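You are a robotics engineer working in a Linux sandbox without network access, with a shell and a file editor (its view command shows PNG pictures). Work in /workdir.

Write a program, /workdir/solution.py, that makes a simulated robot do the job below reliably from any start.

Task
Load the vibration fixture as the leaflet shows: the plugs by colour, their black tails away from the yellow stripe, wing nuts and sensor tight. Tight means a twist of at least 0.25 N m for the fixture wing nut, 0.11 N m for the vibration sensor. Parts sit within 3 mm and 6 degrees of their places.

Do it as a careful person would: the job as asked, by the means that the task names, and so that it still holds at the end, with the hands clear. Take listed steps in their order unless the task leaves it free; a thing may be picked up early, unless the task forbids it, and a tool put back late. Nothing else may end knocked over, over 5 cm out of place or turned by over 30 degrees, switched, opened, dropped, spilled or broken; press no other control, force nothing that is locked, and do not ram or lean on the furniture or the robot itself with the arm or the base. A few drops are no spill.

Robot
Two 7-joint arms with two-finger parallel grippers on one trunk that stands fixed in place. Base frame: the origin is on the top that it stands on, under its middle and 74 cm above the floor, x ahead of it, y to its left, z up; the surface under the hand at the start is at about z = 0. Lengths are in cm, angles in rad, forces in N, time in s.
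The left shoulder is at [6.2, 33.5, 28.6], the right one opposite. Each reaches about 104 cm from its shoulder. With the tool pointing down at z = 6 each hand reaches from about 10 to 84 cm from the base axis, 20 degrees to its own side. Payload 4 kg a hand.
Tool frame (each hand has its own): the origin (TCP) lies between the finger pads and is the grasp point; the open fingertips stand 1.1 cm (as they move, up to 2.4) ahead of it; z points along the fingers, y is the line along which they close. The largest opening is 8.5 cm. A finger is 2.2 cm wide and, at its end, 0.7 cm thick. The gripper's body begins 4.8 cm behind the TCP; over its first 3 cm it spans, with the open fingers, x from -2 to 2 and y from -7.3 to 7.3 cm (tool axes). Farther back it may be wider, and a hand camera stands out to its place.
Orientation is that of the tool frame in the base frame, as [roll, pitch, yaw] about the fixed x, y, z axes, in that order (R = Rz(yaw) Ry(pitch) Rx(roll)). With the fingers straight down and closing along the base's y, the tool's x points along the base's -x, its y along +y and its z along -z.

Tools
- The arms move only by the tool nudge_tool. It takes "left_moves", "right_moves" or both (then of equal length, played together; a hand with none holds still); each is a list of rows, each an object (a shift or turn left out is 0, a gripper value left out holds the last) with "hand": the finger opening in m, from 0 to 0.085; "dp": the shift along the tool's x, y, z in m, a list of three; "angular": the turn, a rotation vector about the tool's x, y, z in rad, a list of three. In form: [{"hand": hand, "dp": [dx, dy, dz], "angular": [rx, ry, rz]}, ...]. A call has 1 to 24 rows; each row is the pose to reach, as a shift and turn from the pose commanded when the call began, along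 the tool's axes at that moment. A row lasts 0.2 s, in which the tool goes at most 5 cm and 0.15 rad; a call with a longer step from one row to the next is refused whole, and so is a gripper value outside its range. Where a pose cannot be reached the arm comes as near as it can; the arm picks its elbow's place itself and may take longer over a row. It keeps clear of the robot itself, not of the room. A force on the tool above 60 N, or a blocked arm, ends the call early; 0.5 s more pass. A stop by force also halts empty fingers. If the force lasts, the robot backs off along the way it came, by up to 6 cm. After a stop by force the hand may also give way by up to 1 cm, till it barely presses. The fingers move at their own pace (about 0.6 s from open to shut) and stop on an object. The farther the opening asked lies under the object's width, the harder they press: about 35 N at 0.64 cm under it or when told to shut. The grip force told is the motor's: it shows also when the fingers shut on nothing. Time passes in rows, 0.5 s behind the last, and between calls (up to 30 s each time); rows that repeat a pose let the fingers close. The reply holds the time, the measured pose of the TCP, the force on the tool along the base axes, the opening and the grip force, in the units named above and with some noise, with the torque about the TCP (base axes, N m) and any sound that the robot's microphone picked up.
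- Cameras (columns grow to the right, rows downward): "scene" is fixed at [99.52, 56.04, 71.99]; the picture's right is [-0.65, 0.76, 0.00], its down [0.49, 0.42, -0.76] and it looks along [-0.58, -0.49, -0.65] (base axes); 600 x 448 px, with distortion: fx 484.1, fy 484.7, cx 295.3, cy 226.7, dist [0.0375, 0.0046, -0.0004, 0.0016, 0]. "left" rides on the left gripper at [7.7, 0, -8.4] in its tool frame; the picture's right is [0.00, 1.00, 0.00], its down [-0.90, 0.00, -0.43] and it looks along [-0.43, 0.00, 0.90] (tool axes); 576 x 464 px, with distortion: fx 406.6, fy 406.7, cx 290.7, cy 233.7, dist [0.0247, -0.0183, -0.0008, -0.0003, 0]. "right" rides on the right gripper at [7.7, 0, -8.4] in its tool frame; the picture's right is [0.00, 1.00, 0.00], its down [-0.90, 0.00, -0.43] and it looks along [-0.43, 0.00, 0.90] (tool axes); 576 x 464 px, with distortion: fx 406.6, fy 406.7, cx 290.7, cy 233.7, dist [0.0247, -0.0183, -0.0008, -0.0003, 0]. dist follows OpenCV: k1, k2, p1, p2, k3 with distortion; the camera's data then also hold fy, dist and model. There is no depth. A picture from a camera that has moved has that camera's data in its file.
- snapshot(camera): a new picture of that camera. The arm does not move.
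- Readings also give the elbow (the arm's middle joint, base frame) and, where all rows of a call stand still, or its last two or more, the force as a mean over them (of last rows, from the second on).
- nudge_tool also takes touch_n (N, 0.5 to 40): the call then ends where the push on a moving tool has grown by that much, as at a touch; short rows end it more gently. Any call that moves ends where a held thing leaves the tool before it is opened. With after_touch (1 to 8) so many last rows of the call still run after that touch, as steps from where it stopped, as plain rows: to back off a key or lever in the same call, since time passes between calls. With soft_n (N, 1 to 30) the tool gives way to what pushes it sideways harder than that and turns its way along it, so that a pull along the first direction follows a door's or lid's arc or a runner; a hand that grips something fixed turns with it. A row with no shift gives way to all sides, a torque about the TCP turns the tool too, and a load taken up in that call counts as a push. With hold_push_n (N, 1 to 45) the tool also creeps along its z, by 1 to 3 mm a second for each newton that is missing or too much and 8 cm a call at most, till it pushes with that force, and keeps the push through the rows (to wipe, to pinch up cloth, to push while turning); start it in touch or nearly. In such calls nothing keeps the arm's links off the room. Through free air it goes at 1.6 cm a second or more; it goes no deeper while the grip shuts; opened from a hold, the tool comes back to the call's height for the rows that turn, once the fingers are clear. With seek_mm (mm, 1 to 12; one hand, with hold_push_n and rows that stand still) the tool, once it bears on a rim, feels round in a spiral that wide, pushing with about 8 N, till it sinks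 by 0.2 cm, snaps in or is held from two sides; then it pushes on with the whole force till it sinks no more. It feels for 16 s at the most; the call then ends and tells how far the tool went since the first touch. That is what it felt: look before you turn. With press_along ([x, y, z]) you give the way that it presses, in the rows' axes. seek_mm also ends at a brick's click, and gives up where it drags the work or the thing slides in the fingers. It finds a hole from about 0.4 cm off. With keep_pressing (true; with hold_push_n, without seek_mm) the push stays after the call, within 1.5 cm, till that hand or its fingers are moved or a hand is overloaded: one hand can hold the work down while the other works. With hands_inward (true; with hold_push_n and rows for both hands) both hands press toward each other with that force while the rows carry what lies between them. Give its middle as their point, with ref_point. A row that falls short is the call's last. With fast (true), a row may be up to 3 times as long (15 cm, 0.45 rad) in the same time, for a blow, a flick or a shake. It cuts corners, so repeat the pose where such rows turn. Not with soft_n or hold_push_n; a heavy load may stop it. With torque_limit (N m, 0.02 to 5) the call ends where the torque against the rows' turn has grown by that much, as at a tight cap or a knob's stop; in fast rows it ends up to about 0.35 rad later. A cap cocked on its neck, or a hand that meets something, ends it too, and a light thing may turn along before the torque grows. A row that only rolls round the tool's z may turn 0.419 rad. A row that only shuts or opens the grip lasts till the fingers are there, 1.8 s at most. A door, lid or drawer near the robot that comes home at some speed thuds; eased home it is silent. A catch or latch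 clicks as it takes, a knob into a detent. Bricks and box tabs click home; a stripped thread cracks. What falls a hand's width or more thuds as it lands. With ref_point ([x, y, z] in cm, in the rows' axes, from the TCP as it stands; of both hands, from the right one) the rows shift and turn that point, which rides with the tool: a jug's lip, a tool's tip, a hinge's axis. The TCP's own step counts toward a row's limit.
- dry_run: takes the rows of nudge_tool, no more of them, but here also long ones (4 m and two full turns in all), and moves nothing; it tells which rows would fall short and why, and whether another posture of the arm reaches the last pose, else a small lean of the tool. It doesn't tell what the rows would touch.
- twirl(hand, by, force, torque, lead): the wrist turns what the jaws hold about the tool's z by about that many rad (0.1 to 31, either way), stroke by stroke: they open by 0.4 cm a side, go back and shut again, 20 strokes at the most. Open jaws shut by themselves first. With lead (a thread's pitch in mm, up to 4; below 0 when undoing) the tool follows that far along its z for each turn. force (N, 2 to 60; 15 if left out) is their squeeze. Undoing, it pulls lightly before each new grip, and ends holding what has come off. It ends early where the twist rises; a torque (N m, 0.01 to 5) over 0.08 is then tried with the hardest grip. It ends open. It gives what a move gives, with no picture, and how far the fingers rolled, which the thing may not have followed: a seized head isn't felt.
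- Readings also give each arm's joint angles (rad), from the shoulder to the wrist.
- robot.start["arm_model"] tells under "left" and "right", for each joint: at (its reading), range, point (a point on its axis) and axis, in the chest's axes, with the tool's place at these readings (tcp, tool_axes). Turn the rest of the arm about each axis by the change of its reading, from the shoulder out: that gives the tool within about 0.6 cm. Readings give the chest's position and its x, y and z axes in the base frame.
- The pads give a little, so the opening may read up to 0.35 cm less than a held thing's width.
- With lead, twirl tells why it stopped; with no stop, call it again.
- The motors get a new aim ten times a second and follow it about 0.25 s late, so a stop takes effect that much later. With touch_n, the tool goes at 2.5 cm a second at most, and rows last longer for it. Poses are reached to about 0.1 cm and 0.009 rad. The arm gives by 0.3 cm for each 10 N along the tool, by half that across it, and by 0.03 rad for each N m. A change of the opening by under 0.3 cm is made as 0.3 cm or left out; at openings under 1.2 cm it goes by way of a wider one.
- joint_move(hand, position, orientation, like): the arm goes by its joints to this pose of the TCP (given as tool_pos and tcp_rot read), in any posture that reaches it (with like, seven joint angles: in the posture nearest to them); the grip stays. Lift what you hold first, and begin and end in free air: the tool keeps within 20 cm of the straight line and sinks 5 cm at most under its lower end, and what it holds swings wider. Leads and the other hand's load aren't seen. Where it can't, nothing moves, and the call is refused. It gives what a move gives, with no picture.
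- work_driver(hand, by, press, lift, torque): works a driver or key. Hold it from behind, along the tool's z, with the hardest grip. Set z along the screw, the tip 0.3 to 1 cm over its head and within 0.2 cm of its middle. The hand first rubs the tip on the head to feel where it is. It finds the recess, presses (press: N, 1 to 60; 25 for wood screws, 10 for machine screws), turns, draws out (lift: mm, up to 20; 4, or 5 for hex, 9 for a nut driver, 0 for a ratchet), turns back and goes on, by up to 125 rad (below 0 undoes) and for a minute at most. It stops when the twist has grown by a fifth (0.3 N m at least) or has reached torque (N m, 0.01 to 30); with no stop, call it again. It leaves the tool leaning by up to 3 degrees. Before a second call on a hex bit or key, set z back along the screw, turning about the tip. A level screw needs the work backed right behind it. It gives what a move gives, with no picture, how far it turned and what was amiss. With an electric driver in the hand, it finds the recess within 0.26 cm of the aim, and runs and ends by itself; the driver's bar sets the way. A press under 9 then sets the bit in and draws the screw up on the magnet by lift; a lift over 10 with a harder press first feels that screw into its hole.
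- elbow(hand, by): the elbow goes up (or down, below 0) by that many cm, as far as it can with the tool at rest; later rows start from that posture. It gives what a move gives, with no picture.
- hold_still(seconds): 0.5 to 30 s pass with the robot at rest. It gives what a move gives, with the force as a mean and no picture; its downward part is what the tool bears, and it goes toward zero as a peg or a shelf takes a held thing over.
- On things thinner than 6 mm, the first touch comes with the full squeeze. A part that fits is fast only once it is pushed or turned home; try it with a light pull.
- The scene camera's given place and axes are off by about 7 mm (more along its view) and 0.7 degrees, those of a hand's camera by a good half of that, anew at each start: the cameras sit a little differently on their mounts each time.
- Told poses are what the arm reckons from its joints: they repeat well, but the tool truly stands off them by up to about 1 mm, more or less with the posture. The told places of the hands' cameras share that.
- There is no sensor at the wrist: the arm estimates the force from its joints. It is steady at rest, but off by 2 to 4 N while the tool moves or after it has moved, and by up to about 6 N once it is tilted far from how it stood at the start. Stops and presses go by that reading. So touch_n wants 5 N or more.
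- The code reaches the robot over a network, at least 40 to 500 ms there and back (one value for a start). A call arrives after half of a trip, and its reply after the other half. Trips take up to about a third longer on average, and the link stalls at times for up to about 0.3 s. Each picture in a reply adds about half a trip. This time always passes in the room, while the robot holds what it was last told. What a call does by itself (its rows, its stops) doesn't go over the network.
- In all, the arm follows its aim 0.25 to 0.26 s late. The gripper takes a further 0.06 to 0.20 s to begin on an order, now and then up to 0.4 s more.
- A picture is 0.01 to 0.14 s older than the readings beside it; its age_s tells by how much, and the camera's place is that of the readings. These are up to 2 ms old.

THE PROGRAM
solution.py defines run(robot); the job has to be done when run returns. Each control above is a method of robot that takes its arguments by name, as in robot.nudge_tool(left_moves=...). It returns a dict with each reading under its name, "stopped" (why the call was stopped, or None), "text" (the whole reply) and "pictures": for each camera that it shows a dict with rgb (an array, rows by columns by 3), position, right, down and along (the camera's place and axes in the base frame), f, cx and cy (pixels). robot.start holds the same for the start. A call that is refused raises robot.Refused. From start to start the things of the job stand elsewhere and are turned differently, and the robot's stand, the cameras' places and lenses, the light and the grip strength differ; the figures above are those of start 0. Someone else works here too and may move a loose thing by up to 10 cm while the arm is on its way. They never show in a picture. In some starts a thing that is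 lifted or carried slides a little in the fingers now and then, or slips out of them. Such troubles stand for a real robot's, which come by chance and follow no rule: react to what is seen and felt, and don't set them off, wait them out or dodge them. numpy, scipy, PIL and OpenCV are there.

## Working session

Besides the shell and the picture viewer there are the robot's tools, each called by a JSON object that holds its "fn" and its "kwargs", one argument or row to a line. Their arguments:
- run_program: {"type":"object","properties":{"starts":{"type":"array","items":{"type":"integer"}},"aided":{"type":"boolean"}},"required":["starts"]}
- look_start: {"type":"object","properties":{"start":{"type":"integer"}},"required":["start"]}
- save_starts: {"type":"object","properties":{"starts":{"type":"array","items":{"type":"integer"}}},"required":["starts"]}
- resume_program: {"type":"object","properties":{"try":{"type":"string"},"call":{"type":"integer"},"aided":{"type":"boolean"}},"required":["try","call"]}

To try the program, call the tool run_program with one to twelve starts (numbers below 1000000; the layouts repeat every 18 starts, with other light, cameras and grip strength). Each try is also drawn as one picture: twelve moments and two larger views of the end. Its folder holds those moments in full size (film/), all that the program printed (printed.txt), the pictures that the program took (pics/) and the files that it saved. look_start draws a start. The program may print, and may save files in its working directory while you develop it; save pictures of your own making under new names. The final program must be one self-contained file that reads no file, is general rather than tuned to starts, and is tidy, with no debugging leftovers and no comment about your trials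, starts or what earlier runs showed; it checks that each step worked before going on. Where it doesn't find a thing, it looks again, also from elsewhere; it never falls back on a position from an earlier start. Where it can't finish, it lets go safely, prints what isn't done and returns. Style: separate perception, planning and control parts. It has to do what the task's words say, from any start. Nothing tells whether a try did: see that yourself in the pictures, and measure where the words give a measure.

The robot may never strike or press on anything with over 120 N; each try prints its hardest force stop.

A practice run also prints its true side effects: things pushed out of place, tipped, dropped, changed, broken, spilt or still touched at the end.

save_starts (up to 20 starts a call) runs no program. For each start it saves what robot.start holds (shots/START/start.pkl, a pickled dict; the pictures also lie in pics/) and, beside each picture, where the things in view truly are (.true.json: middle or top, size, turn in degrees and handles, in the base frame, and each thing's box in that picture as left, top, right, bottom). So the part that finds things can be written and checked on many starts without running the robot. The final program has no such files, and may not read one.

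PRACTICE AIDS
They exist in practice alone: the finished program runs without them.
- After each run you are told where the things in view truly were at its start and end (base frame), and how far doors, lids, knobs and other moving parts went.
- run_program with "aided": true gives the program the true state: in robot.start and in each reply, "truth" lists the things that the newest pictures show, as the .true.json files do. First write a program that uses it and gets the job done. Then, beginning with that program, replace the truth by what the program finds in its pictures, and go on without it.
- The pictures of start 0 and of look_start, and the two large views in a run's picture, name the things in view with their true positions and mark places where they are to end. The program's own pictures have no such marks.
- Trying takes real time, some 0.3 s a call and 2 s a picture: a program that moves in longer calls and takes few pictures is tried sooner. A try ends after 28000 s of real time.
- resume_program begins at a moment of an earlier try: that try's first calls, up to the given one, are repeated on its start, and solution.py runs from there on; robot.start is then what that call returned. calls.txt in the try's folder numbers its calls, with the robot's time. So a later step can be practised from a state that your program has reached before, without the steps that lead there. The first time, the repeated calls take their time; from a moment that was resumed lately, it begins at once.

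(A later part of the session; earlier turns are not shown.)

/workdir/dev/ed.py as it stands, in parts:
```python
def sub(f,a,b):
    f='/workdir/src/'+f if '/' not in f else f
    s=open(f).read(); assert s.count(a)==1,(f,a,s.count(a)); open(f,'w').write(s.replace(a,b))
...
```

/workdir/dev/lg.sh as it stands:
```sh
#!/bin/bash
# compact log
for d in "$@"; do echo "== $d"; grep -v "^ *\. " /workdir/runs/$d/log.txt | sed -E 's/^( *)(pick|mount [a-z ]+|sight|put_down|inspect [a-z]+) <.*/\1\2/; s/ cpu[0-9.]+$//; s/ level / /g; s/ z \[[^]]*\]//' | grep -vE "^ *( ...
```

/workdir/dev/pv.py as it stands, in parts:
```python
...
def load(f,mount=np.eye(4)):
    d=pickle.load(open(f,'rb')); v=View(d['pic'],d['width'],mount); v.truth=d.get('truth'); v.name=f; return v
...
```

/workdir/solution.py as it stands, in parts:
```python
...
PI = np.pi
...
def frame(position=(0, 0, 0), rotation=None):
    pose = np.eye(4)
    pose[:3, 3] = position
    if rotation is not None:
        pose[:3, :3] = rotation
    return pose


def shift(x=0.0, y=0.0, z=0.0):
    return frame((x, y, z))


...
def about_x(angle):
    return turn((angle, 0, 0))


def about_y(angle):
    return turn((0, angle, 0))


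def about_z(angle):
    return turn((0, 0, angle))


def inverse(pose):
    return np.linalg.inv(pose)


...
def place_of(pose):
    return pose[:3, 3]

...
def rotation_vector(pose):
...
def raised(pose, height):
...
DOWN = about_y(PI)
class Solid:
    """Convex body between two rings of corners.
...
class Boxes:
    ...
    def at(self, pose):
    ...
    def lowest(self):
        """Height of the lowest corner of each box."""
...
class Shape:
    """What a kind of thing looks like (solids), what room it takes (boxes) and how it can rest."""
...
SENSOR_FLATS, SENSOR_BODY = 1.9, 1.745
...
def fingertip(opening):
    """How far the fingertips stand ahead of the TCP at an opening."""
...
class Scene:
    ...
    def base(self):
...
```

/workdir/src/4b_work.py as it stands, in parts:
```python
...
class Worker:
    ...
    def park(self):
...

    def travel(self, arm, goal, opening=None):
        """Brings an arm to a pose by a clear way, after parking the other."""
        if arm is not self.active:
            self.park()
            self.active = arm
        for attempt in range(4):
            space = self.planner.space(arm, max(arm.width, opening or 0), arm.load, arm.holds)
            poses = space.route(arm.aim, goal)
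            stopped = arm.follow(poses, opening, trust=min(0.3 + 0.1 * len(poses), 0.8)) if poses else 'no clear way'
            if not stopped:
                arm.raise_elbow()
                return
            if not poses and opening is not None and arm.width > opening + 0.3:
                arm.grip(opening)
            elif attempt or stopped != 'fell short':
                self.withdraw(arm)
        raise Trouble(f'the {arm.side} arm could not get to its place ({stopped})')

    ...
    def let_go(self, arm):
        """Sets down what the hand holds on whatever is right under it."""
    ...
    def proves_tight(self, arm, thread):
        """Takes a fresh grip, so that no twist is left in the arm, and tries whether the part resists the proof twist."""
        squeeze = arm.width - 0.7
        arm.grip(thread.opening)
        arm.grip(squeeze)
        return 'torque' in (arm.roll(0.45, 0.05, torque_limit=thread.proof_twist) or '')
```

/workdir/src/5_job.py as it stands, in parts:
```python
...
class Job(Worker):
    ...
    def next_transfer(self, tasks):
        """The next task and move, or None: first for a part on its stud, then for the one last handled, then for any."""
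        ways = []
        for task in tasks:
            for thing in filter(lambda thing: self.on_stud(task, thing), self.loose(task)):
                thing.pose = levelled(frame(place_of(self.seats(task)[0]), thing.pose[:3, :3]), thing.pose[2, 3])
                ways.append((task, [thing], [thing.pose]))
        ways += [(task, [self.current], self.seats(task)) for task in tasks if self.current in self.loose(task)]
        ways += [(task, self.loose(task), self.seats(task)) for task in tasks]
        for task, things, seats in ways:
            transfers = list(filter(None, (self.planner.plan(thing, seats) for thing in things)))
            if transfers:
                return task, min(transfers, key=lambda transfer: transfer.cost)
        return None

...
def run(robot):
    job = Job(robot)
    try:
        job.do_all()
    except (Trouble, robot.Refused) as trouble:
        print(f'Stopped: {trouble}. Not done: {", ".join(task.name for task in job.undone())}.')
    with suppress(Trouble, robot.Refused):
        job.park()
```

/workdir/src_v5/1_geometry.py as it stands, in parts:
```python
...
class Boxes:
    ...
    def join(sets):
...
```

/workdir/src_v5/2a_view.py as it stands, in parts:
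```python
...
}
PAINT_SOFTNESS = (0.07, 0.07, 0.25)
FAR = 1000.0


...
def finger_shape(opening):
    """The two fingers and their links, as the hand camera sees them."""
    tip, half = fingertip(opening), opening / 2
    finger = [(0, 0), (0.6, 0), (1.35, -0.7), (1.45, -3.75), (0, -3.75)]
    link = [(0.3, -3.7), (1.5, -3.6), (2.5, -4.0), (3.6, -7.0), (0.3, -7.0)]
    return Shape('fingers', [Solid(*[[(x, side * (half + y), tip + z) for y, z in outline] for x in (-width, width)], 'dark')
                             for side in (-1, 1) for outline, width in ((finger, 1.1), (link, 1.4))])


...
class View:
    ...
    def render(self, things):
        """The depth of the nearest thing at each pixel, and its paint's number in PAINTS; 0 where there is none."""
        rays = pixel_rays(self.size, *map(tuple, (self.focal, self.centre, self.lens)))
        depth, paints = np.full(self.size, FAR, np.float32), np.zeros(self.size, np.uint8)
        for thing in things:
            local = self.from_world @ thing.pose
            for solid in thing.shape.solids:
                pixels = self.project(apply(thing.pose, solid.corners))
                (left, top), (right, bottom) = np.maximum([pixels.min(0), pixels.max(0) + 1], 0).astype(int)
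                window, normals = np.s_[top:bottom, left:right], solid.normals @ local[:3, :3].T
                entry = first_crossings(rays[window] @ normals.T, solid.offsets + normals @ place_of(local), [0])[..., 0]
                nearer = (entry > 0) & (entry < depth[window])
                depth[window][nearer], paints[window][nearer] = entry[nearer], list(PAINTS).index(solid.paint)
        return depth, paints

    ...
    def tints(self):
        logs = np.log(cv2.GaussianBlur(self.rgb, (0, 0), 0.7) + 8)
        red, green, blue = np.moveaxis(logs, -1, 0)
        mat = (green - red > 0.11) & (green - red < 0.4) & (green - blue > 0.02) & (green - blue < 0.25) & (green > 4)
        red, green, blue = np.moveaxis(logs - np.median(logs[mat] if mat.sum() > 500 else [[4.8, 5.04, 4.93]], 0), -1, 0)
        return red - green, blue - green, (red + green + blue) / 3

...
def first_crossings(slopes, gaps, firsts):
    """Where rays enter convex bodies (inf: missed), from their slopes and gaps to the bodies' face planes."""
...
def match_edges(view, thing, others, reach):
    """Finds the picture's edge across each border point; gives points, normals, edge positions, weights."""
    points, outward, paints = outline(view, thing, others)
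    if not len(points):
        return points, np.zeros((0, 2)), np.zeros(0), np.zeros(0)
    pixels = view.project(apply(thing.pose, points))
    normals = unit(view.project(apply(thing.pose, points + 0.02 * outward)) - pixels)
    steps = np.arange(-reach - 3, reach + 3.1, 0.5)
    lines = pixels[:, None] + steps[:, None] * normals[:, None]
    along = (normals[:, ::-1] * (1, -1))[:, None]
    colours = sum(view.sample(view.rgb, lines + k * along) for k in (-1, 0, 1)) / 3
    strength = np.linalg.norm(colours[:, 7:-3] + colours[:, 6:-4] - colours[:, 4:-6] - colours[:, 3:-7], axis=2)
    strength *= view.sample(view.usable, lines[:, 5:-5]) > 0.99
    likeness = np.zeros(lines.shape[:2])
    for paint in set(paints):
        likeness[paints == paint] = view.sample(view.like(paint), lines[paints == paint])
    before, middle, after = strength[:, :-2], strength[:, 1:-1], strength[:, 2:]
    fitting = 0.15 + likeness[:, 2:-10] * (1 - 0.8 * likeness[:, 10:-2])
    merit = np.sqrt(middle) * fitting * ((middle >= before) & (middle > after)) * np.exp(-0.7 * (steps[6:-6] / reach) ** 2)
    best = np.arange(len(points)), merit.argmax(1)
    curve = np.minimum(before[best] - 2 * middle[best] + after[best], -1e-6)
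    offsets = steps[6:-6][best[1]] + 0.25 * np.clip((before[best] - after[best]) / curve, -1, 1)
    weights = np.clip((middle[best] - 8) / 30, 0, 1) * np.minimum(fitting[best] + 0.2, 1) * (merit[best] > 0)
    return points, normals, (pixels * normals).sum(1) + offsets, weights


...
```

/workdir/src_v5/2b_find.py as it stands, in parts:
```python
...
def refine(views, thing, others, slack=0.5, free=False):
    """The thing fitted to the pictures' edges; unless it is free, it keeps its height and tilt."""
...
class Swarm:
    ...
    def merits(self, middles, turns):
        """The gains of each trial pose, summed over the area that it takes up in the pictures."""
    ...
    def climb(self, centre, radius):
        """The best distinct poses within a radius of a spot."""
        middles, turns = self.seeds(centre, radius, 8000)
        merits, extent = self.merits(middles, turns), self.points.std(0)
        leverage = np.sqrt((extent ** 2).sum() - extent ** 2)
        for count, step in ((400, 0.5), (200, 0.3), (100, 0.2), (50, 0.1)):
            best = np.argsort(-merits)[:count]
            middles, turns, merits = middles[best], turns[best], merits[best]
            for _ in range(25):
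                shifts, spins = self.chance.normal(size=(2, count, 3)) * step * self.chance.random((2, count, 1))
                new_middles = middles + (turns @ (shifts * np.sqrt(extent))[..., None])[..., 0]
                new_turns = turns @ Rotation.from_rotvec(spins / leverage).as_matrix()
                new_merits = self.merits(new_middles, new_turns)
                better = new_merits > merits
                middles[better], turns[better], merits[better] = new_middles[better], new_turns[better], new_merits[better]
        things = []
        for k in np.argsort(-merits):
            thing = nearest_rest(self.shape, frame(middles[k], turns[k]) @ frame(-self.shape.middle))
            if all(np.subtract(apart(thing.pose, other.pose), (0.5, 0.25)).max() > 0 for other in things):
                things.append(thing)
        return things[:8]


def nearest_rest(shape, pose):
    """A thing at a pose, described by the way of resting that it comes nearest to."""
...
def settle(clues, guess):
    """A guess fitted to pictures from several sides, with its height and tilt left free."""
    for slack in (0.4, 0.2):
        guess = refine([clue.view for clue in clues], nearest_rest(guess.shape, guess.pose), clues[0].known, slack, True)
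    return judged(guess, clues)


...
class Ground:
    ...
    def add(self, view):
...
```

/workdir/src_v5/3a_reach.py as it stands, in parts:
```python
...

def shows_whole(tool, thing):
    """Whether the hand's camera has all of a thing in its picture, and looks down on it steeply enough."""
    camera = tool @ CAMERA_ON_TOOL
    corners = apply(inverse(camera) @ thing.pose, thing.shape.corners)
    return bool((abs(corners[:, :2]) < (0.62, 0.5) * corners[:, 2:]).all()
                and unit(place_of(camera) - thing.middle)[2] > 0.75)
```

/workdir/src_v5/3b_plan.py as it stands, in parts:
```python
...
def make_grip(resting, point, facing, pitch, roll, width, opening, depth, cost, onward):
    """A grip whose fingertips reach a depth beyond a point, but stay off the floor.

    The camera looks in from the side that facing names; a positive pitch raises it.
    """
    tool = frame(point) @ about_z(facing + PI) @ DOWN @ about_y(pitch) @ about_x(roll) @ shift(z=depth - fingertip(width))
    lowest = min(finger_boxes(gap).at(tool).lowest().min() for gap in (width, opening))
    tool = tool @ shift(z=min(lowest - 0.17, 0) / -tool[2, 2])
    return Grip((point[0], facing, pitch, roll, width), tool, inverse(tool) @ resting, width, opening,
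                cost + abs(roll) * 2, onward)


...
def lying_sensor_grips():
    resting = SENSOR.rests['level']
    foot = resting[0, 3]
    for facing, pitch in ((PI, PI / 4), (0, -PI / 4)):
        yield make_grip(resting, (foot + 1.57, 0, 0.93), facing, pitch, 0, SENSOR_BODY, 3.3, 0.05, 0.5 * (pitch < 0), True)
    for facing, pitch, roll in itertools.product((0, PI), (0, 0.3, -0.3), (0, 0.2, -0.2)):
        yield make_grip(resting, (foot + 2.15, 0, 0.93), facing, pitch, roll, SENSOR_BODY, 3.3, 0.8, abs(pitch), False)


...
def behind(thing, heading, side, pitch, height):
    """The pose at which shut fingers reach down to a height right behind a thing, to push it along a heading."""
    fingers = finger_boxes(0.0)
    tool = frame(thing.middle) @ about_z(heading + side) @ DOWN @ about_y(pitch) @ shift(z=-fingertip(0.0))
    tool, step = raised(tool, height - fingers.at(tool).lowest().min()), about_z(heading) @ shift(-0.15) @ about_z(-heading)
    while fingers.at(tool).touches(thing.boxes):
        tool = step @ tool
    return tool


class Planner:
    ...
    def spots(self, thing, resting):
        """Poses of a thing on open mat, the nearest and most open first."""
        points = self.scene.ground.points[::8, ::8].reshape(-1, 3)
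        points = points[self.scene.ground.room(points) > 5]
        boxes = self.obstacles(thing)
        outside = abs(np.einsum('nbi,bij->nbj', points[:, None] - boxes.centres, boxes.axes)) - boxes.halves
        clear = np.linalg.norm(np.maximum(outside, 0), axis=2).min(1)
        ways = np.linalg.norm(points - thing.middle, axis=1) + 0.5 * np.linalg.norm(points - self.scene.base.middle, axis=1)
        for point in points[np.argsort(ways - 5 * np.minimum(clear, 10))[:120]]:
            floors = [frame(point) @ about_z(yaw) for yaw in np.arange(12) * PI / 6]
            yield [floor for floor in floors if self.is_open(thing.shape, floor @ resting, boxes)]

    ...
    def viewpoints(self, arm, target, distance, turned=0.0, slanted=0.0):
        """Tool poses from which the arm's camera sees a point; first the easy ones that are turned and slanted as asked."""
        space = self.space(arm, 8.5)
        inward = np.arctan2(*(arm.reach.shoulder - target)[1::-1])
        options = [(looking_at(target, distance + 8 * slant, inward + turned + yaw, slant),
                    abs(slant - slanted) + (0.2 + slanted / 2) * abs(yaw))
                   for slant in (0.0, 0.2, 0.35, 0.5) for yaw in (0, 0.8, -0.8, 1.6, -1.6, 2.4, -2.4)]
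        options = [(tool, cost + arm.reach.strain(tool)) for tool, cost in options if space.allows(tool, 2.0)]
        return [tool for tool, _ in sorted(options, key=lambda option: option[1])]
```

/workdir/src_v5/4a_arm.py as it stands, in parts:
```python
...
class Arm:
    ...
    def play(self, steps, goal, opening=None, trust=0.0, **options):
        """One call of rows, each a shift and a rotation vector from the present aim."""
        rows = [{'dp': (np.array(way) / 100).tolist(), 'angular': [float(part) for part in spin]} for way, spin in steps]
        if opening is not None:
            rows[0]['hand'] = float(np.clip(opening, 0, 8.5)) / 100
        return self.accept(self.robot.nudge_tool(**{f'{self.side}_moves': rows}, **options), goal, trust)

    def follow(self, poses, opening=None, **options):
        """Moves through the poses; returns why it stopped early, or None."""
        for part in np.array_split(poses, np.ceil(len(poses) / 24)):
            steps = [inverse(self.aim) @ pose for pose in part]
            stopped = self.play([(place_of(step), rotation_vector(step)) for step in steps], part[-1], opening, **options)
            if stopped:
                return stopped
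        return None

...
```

View /workdir/runs/030_start7/film.png

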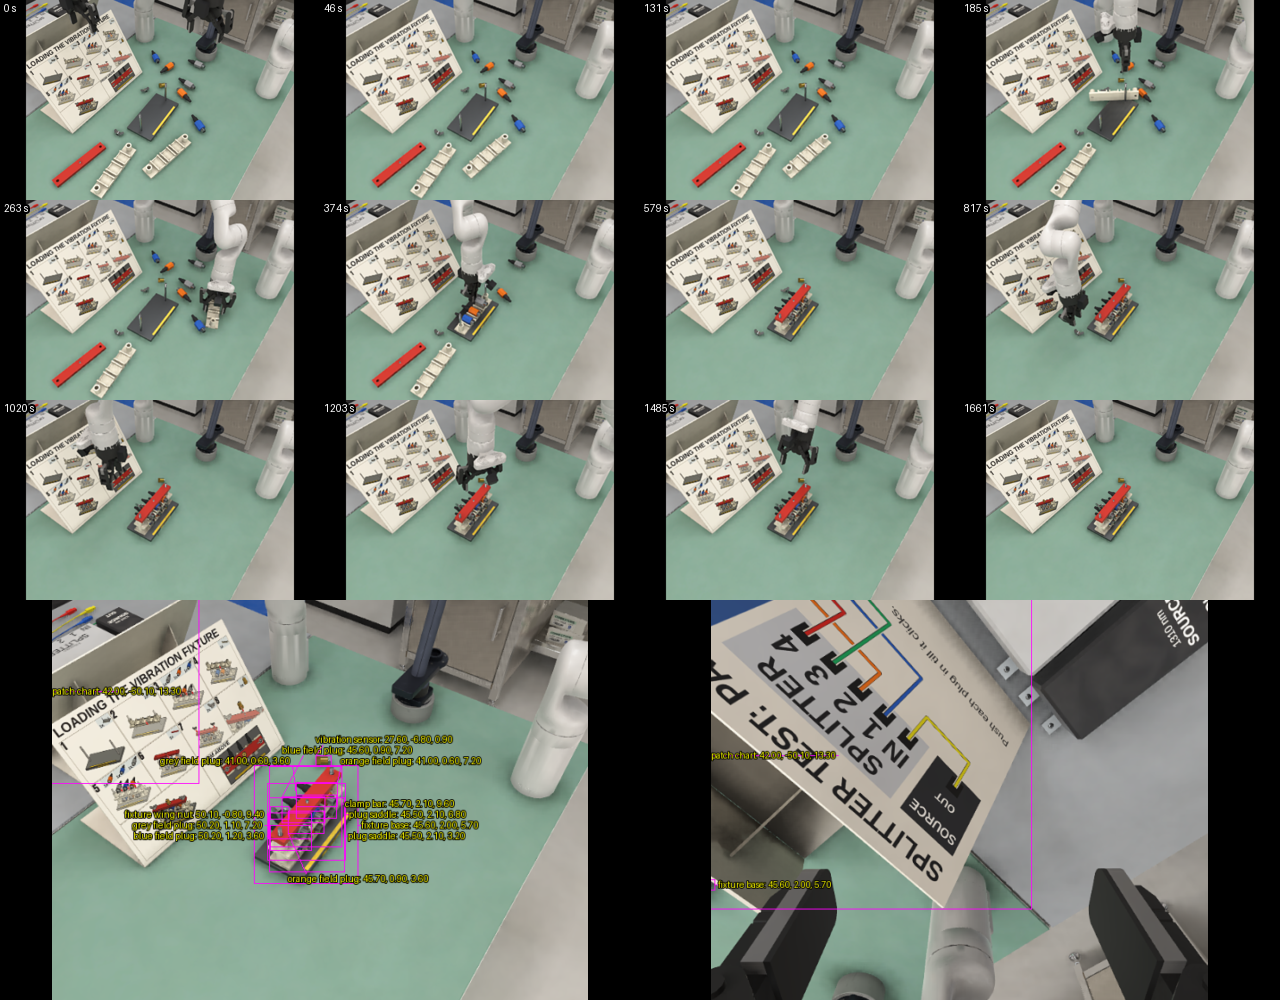

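```bash
cd /workdir && W=230 dev/lg.sh 030_start2 | grep -n -B4 -A9 "push_out" | sed -E 's/\[\[[0-9].*//' | cut -c1-230; grep -A8 "push_out" runs/030_start2/log.txt | cut -c1-200; for s in 6 7 9 10 12 15 16; do echo "== $s"; W=400 dev/lg.sh 030_start$s | grep -E "relocate.*(saddle|clamp)" | sed -E 's/relocate \[[^]]*\] (<[^>]*>).*(-> [A-Za-z]+).*(TRUE.*)/\1 \2 \3/' | cut -c1-200; done
```

```text
143-search right <clamp bar [56.49, 12.98, 13.95] yaw 73.0 t0 s0.84/0.99> 
144-  relocate [v57,v58,v59] <clamp bar [62.59, 9.82, 0.95] yaw 83.9 t0 s0.79/0.80> [56.49, 12.98, 13.95] 
145-next_transfer [clamp bar] -> None 
146-get_unstuck clamp bar
147:  push_out <S left <clamp bar [62.59, 9.82, 0.95] yaw 83.9 t0 s0.79/0.80> (0, 0, 0.2) way [0.64, 5.97, 0.0] c-4.0>
148-  search left <clamp bar [62.59, 9.82, 0.95] yaw 83.9 t0 s0.79/0.80> 
149-    relocate [v60,v61,v62] <clamp bar [63.02, 14.97, 0.95] yaw 83.4 t0 s0.74/0.83> [62.59, 9.82, 0.95] 
150-next_transfer [clamp bar] -> [clamp bar,<T left <clamp bar [63.02, 14.97, 0.95] yaw 83.4 t0 s0.74/0.83> grip [4.6, 3.14, 0.17, 0.0, 3.15] to [69.0, 7.0, 0.0] st0.0 c7.3>] 
151-review_plugs left
152-  track_fixture v63 -> True  d[-0.1, -0.07, 0.0] r[0.0, 0.0, 0.2] sup0.65 TRUE [52.9, 8.2, 5.7] yaw -107.0 tilt 0
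153-  track_part v63 <grey plug [55.37, 12.42, 7.2] yaw -15.7 t0 s0.82/0.71> -> True  d[-0.11, -0.02, 0.0] r[0.0, 0.0, 1.3] sup0.71 TRUE [55.3, 12.4, 7.3] yaw -106.0 tilt 11
154-  track_part v63 <blue plug [54.02, 7.92, 7.2] yaw -17.6 t0 s0.89/0.64> -> True  d[-0.14, 0.0, 0.0] r[0.0, 0.0, -0.6] sup0.64 TRUE [54.0, 7.9, 7.2] yaw -108.0 tilt 0
155-  track_part v63 <orange plug [52.73, 3.51, 7.2] yaw -15.6 t0 s0.82/0.61> -> True  d[-0.04, 0.0, 0.0] r[0.0, 0.0, 0.8] sup0.61 TRUE [52.7, 3.6, 7.2] yaw -106.0 tilt 0
156-next_transfer [clamp bar] -> [clamp bar,<T left <clamp bar [63.02, 14.97, 0.95] yaw 83.4 t0 s0.74/0.83> grip [4.6, 3.14, 0.17, 0.0, 3.15] to [69.0, 7.0, 0.0] st0.0 c7.3>] 
  push_out <S left <clamp bar level [62.59, 9.82, 0.95] yaw 83.9 t0 s0.79/0.80> (0, 0, 0.2) way [0.64, 5.97, 0.0] c-4.0>
    . 528.9 nudge r 17 h8.5  [29.94, -54.95, 42.16] w 8.53 F [-1.2, 1.8, -0.7] Mz -0.14 q [1.0, -0.0, 0.0]  e [-0.02, -0.01, 0.19] [1.0, -1.0, 1.0]
    . 533.9 nudge l 18 h0.0  [61.47, -1.41, 10.8] w 0.0 F [2.0, 0.5, -1.2] Mz 0.08 q [-0.5, 0.4, -0.6]  e [0.12, 0.14, -0.02] [2.0, 4.0, -0.0]
    . 538.5 nudge l 16 {'touch_n': 6.0} [61.43, -1.53, 2.82] w 0.0 F [0.9, -0.4, 1.1] Mz 0.28 q [-0.4, 0.4, -0.7]  e [0.08, 0.02, 0.0] [2.0, 4.0, -0.0]
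    . 541.8 nudge l 13 {'touch_n': 12.0} [62.04, 4.05, 3.15] w 0.0 F [1.4, -4.0, 5.5] Mz 0.13 q [-0.4, 0.4, -0.6]  e [0.05, -0.37, 0.33] [-4.0, -2.0, -3.0]
    . 542.9 nudge l 2  [61.97, 4.42, 10.71] w 0.0 F [-0.3, 0.6, 0.5] Mz 0.31 q [-0.5, 0.4, -0.6]  e [-0.02, 0.0, -0.11] [1.0, -2.0, 2.0]
  search left <clamp bar level [62.59, 9.82, 0.95] yaw 83.9 t0 s0.79/0.80> [[52.86, 8.13, 8.6]]
    . 544.9 nudge l 6 h8.5  [59.44, 11.06, 21.05] w 8.53 F [2.0, 0.1, -1.4] Mz 0.03 q [-0.6, 0.5, -0.4]  e [-0.08, -0.0, -0.05] [1.0, -1.0, 1.0]
    . 545.7 nudge l 1  [59.45, 11.06, 21.06] w 8.53 F [2.0, 0.3, -1.1] Mz -0.01 q [-0.6, 0.5, -0.4]  e [-0.01, -0.0, -0.0] [2.0, -1.0, -1.0]
== 6
  <clamp bar [53.6, 5.12, 0.95] yaw 44.3 t0 s0.79/0.90> -> True TRUE [53.5, 5.1, 1.0] yaw -136.0 tilt 0
  <clamp bar [55.53, 20.16, 0.92] yaw 72.5 t153 s0.73/0.93> -> True TRUE [55.4, 20.1, 0.9] yaw -108.0 tilt 153
  <clamp bar [57.72, 20.63, 0.9] yaw -130.6 t167 s0.75/0.87> -> True TRUE [57.9, 20.4, 0.9] yaw 49.0 tilt 153
    <clamp bar [57.67, 20.64, 1.55] yaw -130.6 t25 s0.70/0.79> -> True TRUE [57.9, 20.4, 0.9] yaw 49.0 tilt 153
    <clamp bar [64.97, 19.04, 1.13] yaw -120.0 t174 s0.80/0.78> -> True TRUE [65.0, 19.0, 1.0] yaw 60.0 tilt 180
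  <clamp bar [64.22, 16.49, 0.95] yaw 95.1 t0 s0.76/0.87> -> True TRUE [64.2, 16.4, 1.0] yaw -85.0 tilt 0
== 7
  <saddle [37.9, -3.42, 3.73] yaw 128.6 t90 s0.73/0.82> -> True TRUE [38.0, -3.5, 3.7] yaw -51.0 tilt 90
  <saddle [27.86, 19.36, 1.78] yaw 23.2 t0 s0.94/0.84> -> True TRUE [27.8, 19.3, 1.8] yaw -157.0 tilt 0
== 9
  <saddle [45.5, 8.45, 3.72] yaw -5.6 t90 s0.71/0.64> -> True TRUE [45.5, 8.5, 3.7] yaw 174.0 tilt 90
  <saddle [54.3, 16.08, 2.52] yaw -160.4 t20 s0.91/0.84> -> True TRUE [54.2, 16.1, 2.5] yaw -160.0 tilt 20
  <saddle [51.93, 8.09, 3.2] yaw -179.8 t0 s0.66/0.86> -> True TRUE [51.9, 8.1, 3.2] yaw -180.0 tilt 0
  <saddle [48.56, 8.06, 3.18] yaw -179.9 t0 s0.64/0.87> -> True TRUE [48.6, 8.1, 3.2] yaw -180.0 tilt 0
  <saddle [59.24, 17.23, 1.78] yaw 165.6 t0 s0.90/0.70> -> True TRUE [59.2, 17.2, 1.8] yaw 166.0 tilt 0
  <clamp bar [48.24, -5.76, 1.17] yaw 161.8 t4 s0.76/0.94> -> True TRUE [48.2, -5.7, 1.2] yaw 162.0 tilt 10
== 10
  <saddle [46.64, 20.09, 3.28] yaw -104.3 t0 s0.77/0.80> -> True TRUE [46.7, 20.1, 3.2] yaw 75.0 tilt 0
== 12
  <saddle [61.17, 13.17, 1.83] yaw 78.7 t0 s0.95/0.82> -> True TRUE [61.2, 13.2, 1.8] yaw -101.0 tilt 0
  <clamp bar [39.54, 5.66, 2.35] yaw 65.1 t0 s0.71/0.93> -> True TRUE [39.5, 5.7, 2.4] yaw 65.0 tilt 0
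  <clamp bar [57.53, 8.43, 1.02] yaw 62.4 t152 s0.82/0.82> -> True TRUE [57.5, 8.5, 0.9] yaw 63.0 tilt 153
  <clamp bar [68.11, 11.34, 1.5] yaw -135.2 t89 s0.76/0.94> -> True TRUE [68.2, 11.5, 1.6] yaw -135.0 tilt 90
  <clamp bar [67.42, 14.0, 0.95] yaw 161.7 t0 s0.82/0.98> -> True TRUE [67.5, 14.1, 1.0] yaw 162.0 tilt 0
== 15
  <saddle [13.79, 3.73, 3.22] yaw -27.2 t0 s0.83/0.97> -> True TRUE [13.7, 3.8, 3.2] yaw -27.0 tilt 0
  <clamp bar [17.81, -7.39, 0.92] yaw -31.4 t153 s0.89/1.00> -> True TRUE [17.7, -7.3, 0.9] yaw 149.0 tilt 153
  <clamp bar [19.92, -17.42, 0.95] yaw 43.9 t0 s0.78/0.92> -> True TRUE [19.9, -17.4, 1.0] yaw -136.0 tilt 0
== 16
  <saddle [22.08, 20.72, 1.78] yaw -105.2 t0 s0.87/0.93> -> True TRUE [22.1, 20.7, 1.8] yaw 75.0 tilt 0
  <clamp bar [30.32, 22.61, 1.56] yaw 64.8 t27 s0.76/0.78> -> True TRUE [30.1, 22.8, 0.9] yaw -116.0 tilt 153
  <clamp bar [20.71, 19.01, 0.83] yaw 89.8 t153 s0.72/0.98> -> True TRUE [20.7, 19.1, 0.9] yaw -90.0 tilt 153
  <clamp bar [18.71, 16.67, 0.95] yaw 9.6 t0 s0.81/0.95> -> True TRUE [18.7, 16.8, 1.0] yaw 10.0 tilt 0
  <clamp bar [51.04, 7.49, 0.95] yaw 66.1 t0 s0.83/0.96> -> True TRUE [51.1, 7.4, 1.0] yaw 66.0 tilt 0
  <clamp bar [27.68, 16.83, 0.95] yaw -93.8 t0 s0.78/0.96> -> True TRUE [27.7, 16.8, 1.0] yaw -94.0 tilt 0
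```

```bash
cd /workdir && ls runs/030_start2 runs/030_start2/film | head -40; awk 'length > 120 {print FILENAME": "FNR": "length}' src/*.py; python - <<'P'
import ast,re,glob
text='\n'.join(open(f).read() for f in sorted(glob.glob('/workdir/src/*.py')))
tree=ast.parse(text)
names=set()
for n in ast.walk(tree):
    if isinstance(n,(ast.FunctionDef,ast.ClassDef)): names.add(n.name)
for n in tree.body:
    if isinstance(n,ast.Assign):
        for t in ast.walk(n.targets[0]):
            if isinstance(t,ast.Name): names.add(t.id)
    if isinstance(n,(ast.Import,ast.ImportFrom)):
        for a in n.names: names.add(a.asname or a.name)
print('used once:',[n for n in names if len(re.findall(r'\b'+n+r'\b',text))<2])
# unused locals
for f in ast.walk(tree):
    if isinstance(f,ast.FunctionDef):
        st={n.id for n in ast.walk(f) if isinstance(n,ast.Name) and isinstance(n.ctx,ast.Store)}|{a.arg for a in f.args.args}
        ld={n.id for n in ast.walk(f) if isinstance(n,ast.Name) and isinstance(n.ctx,ast.Load)}
        u=st-ld-{'_','self'}
        if u: print(f.name,u)
P
```

```text
runs/030_start2:
calls.txt
film
film.png
log.txt
meta.pkl
pics
printed.txt
solution.py

runs/030_start2/film:
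00_0s.png
01_46s.png
02_125s.png
03_176s.png
04_248s.png
05_350s.png
06_542s.png
07_751s.png
08_929s.png
09_1086s.png
10_1337s.png
11_1519s.png
src/2a_view.py: 34: 125
src/2a_view.py: 98: 121
src/2a_view.py: 108: 121
src/2a_view.py: 181: 123
src/2b_find.py: 171: 123
src/2b_find.py: 189: 121
src/3b_plan.py: 52: 122
src/3b_plan.py: 94: 123
src/3b_plan.py: 203: 124
src/3b_plan.py: 256: 124
src/3b_plan.py: 412: 124
src/4a_arm.py: 55: 121
src/4a_arm.py: 64: 122
src/4b_work.py: 280: 122
src/5_job.py: 144: 121
used once: ['run']
```

```bash
cd /workdir && python - <<'P'
import pickle,glob,numpy as np
for d in sorted(glob.glob('runs/030_*')+glob.glob('runs/028_*')+glob.glob('runs/027_*')):
    M=pickle.load(open(d+'/meta.pkl','rb'))
    T=M[-1]['truth']
    print(d[5:],' '.join(f"{u['name'].split()[0][:2]}{u['name'].split()[-1][:1]}:{u['tilt']}" for u in T if u['tilt'] and 'chart' not in u['name'] and 'leaf' not in u['name']))
print(T[0])
P
```

```text
027_start1 fin:90 fin:90 vis:92
027_start13 
027_start15 
027_start2 
027_start5 fin:90 fin:90 vis:92
027_start7 
028_start1 
028_start10 
028_start12 blp:45
028_start16 fin:1 vis:92
028_start17 
028_start5 
028_start6 blp:135
028_start9 
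030_start10 
030_start12 
030_start15 grp:135
030_start16 
030_start2 
030_start6 
030_start7 fin:25 fin:57 vis:92
030_start9 orp:45
{'name': 'fixture base', 'centre': [48.0, 5.0, 5.7], 'size': [21.0, 11.0, 11.5], 'yaw': 180.0, 'tilt': 0, 'foot_top_z': [0.0, 11.5]}
```

```bash
cd /workdir && python - <<'P'
import pickle,glob,numpy as np,cv2,os
tiles=[]
for d in ('runs/028_start6','runs/028_start12','runs/030_start15','runs/030_start9'):
    M=pickle.load(open(d+'/meta.pkl','rb')); pics=sorted(f for f in glob.glob(d+'/pics/*.png') if not os.path.basename(f).startswith('000'))
    print(d,len(M),len(pics))
    best=[]
    for i,m in enumerate(M):
        for u in m['truth'] or []:
            if 'field plug' in u['name'] and u['tilt']>30 and u['centre'][2]<1.6:
                cam=m['tool']@np.array([7.7,0,-8.4,1]); dist=np.linalg.norm(cam[:3]-u['centre']); best.append((dist,i,u))
    if not best: continue
    dist,i,u=min(best,key=lambda b:b[0]); print(i,dist,u)
    tiles.append(cv2.imread(pics[i]))
cv2.imwrite('pics/m.png',np.hstack([cv2.resize(t[40:400,130:450],None,fx=1.3,fy=1.3,interpolation=cv2.INTER_CUBIC) for t in tiles]))
P
```

```text
runs/028_start6 140 140
28 20.63398962418577 {'name': 'blue field plug', 'centre': [36.5, 21.2, 1.4], 'size': [2.8, 8.7, 2.8], 'yaw': -33.0, 'tilt': 90, 'foot_top_z': [0.0, 2.8]}
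runs/028_start12 89 89
28 20.46589613867262 {'name': 'blue field plug', 'centre': [30.8, 8.6, 1.4], 'size': [2.8, 8.7, 2.8], 'yaw': -69.0, 'tilt': 45, 'foot_top_z': [-0.6, 3.3]}
runs/030_start15 135 135
40 18.92409681023143 {'name': 'grey field plug', 'centre': [38.4, -19.1, 1.4], 'size': [2.8, 8.7, 2.8], 'yaw': 164.0, 'tilt': 135, 'foot_top_z': [-0.6, 3.4]}
runs/030_start9 133 133
```

View /workdir/pics/m.png

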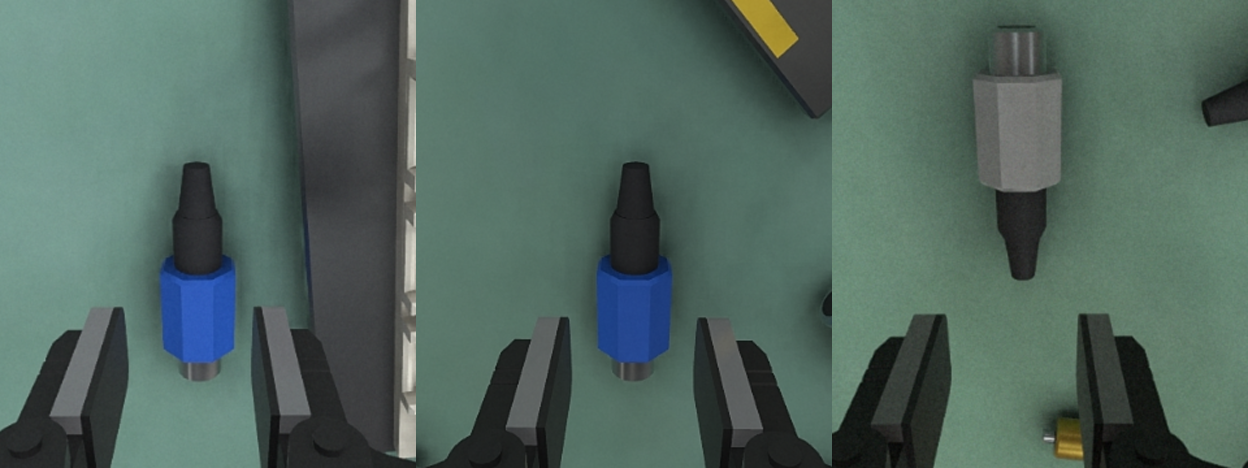

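```bash
cd /workdir && python - <<'P'
exec(open('dev/ed.py').read())
sub('2a_view.py','''    return Shape('fingers', [Solid(*[[(x, side * (half + y), tip + z) for y, z in outline] for x in (-width, width)], 'dark')
                             for side in (-1, 1) for outline, width in ((finger, 1.1), (link, 1.4))])''',
'''    solids = [Solid(*[[(x, side * (half + y), tip + z) for y, z in profile] for x in (-width, width)], 'dark')
              for side in (-1, 1) for profile, width in ((finger, 1.1), (link, 1.4))]
    return Shape('fingers', solids)''')
sub('2a_view.py','''                entry = first_crossings(rays[window] @ normals.T, solid.offsets + normals @ place_of(local), [0])[..., 0]
''','''                gaps = solid.offsets + normals @ place_of(local)
                entry = first_crossings(rays[window] @ normals.T, gaps, [0])[..., 0]
''')
sub('2a_view.py','''        red, green, blue = np.moveaxis(logs - np.median(logs[mat] if mat.sum() > 500 else [[4.8, 5.04, 4.93]], 0), -1, 0)
''','''        mat_logs = np.median(logs[mat] if mat.sum() > 500 else [MAT_LOGS], 0)
        red, green, blue = np.moveaxis(logs - mat_logs, -1, 0)
''')
sub('2a_view.py','''PAINT_SOFTNESS = (0.07, 0.07, 0.25)
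''','''PAINT_SOFTNESS = (0.07, 0.07, 0.25)
MAT_LOGS = (4.8, 5.04, 4.93)  # the mat's usual log colour, for a picture that shows too little of it
''')
sub('2a_view.py','''    merit = np.sqrt(middle) * fitting * ((middle >= before) & (middle > after)) * np.exp(-0.7 * (steps[6:-6] / reach) ** 2)
''','''    peaks = (middle >= before) & (middle > after)
    merit = np.sqrt(middle) * fitting * peaks * np.exp(-0.7 * (steps[6:-6] / reach) ** 2)
''')
sub('2b_find.py','''                middles[better], turns[better], merits[better] = new_middles[better], new_turns[better], new_merits[better]
''','''                for old, new in ((middles, new_middles), (turns, new_turns), (merits, new_merits)):
                    old[better] = new[better]
''')
sub('2b_find.py','''    for slack in (0.4, 0.2):
        guess = refine([clue.view for clue in clues], nearest_rest(guess.shape, guess.pose), clues[0].known, slack, True)
''','''    views = [clue.view for clue in clues]
    for slack in (0.4, 0.2):
        guess = refine(views, nearest_rest(guess.shape, guess.pose), clues[0].known, slack, free=True)
''')
sub('3b_plan.py','''    tool = frame(point) @ about_z(facing + PI) @ DOWN @ about_y(pitch) @ about_x(roll) @ shift(z=depth - fingertip(width))
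''','''    attitude = about_z(facing + PI) @ DOWN @ about_y(pitch) @ about_x(roll)
    tool = frame(point) @ attitude @ shift(z=depth - fingertip(width))
''')
sub('3b_plan.py','''        yield make_grip(resting, (foot + 1.57, 0, 0.93), facing, pitch, 0, SENSOR_BODY, 3.3, 0.05, 0.5 * (pitch < 0), True)
''','''        yield make_grip(resting, (foot + 1.57, 0, 0.93), facing, pitch, 0, SENSOR_BODY, 3.3, 0.05,
                        0.5 * (pitch < 0), True)
''')
sub('3b_plan.py','''    tool, step = raised(tool, height - fingers.at(tool).lowest().min()), about_z(heading) @ shift(-0.15) @ about_z(-heading)
''','''    tool = raised(tool, height - fingers.at(tool).lowest().min())
    step = about_z(heading) @ shift(-0.15) @ about_z(-heading)
''')
sub('3b_plan.py','''        ways = np.linalg.norm(points - thing.middle, axis=1) + 0.5 * np.linalg.norm(points - self.scene.base.middle, axis=1)
''','''        ways = np.linalg.norm(points - thing.middle, axis=1)
        ways += 0.5 * np.linalg.norm(points - self.scene.base.middle, axis=1)
''')
sub('3b_plan.py','''"""Tool poses from which the arm's camera sees a point; first the easy ones that are turned and slanted as asked."""''','''"""Tool poses from which the arm's camera sees a point; first easy ones, turned and slanted as asked."""''')
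sub('4a_arm.py','''        rows = [{'dp': (np.array(way) / 100).tolist(), 'angular': [float(part) for part in spin]} for way, spin in steps]
''','''        rows = [{'dp': (np.array(way) / 100).tolist(), 'angular': list(map(float, spin))} for way, spin in steps]
''')
sub('4a_arm.py','''            steps = [inverse(self.aim) @ pose for pose in part]
            stopped = self.play([(place_of(step), rotation_vector(step)) for step in steps], part[-1], opening, **options)
            if stopped:
''','''            steps = [(place_of(step), rotation_vector(step)) for step in inverse(self.aim) @ part]
            if stopped := self.play(steps, part[-1], opening, **options):
''')
sub('4b_work.py','''"""Takes a fresh grip, so that no twist is left in the arm, and tries whether the part resists the proof twist."""''','''"""Takes a fresh grip, so that no twist is left in the arm, and tries if the part bears the proof twist."""''')
sub('5_job.py','''"""The next task and move, or None: first for a part on its stud, then for the one last handled, then for any."""''','''"""The next task and move, or None: first for a part on its stud, then the one last handled, then any."""''')
sub('3a_reach.py','''



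def shows_whole''','''

def shows_whole''')
sub('4b_work.py','''    def travel(self, arm, goal, opening=None):''','''    def wind_up(self):
        """Sets down whatever is still held, and takes the hands clear."""
        for arm in self.arms:
            if arm.load is not None:
                self.let_go(arm)
        self.park()

    def travel(self, arm, goal, opening=None):''')
sub('5_job.py','''    except (Trouble, robot.Refused) as trouble:
        print(f'Stopped''','''    except (Trouble, Slipped, robot.Refused) as trouble:
        print(f'Stopped''')
sub('5_job.py','''        job.park()''','''        job.wind_up()''')
P
awk 'length > 120 {print FILENAME": "FNR": "length}' src/*.py; ./build.sh final; grep -n -B3 -A1 '^def shows_whole' solution.py; grep -nE '^\s*#|  # ' solution.py | cut -c1-150; python - <<'P'
import re
t=open('/workdir/solution.py').read()
print([m.start() for m in re.finditer(r'\n{4,}',t)], [l for l in t.split('\n') if l!=l.rstrip()])
P
```

```text
2325 lines
1240-    return frame(target) @ rotation @ frame(-apply(CAMERA_ON_TOOL, (0, 0, distance)))
1241-
1242-
1243:def shows_whole(tool, thing):
1244-    """Whether the hand's camera has all of a thing in its picture, and looks down on it steeply enough."""
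15:# ======================================================================================
16:# Geometry and part models
17:# ======================================================================================
409:# ======================================================================================
410:# Perception
411:# ======================================================================================
413:# Each paint's range of log(red / green), log(blue / green) and log brightness, all relative to the mat.
425:    'bare red': ((0.70, 1.70), (-0.20, 0.20), (-1.2, 0.3)),  # under the bar's stud: tells which face is up
430:MAT_LOGS = (4.8, 5.04, 4.93)  # the mat's usual log colour, for a picture that shows too little of it
657:            if paint == 'plate':  # it is glossy: only sharp edges betray a grey thing on it
1099:# ======================================================================================
1100:# Planning
1101:# ======================================================================================
1259:    stud: float  # the stud's height over the seat
1260:    entry: float  # its height over its seat when the thread takes
1262:    strokes: tuple  # the angles after which the fingers can take it anew
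1263:    opening: float  # lets the fingers turn back around it
1287:    tool: np.ndarray  # in the frame of the floor under the part
1288:    holds: np.ndarray  # the part in the tool frame
1294:    rough: bool = False  # the part may settle in the fingers, and is drawn out along them
1676:# ======================================================================================
1677:# Control
1678:# ======================================================================================
1806:    # Moving about
1856:    # Looking round
1933:    # Picking and putting down
1998:    # Mounting
2083:# ======================================================================================
2084:# The job
2085:# ======================================================================================
2087:# As the leaflet shows them: with the yellow stripe in front, from left to right.
2097:    carrier: object  # the task whose part carries this one; None for the base
[] []
```

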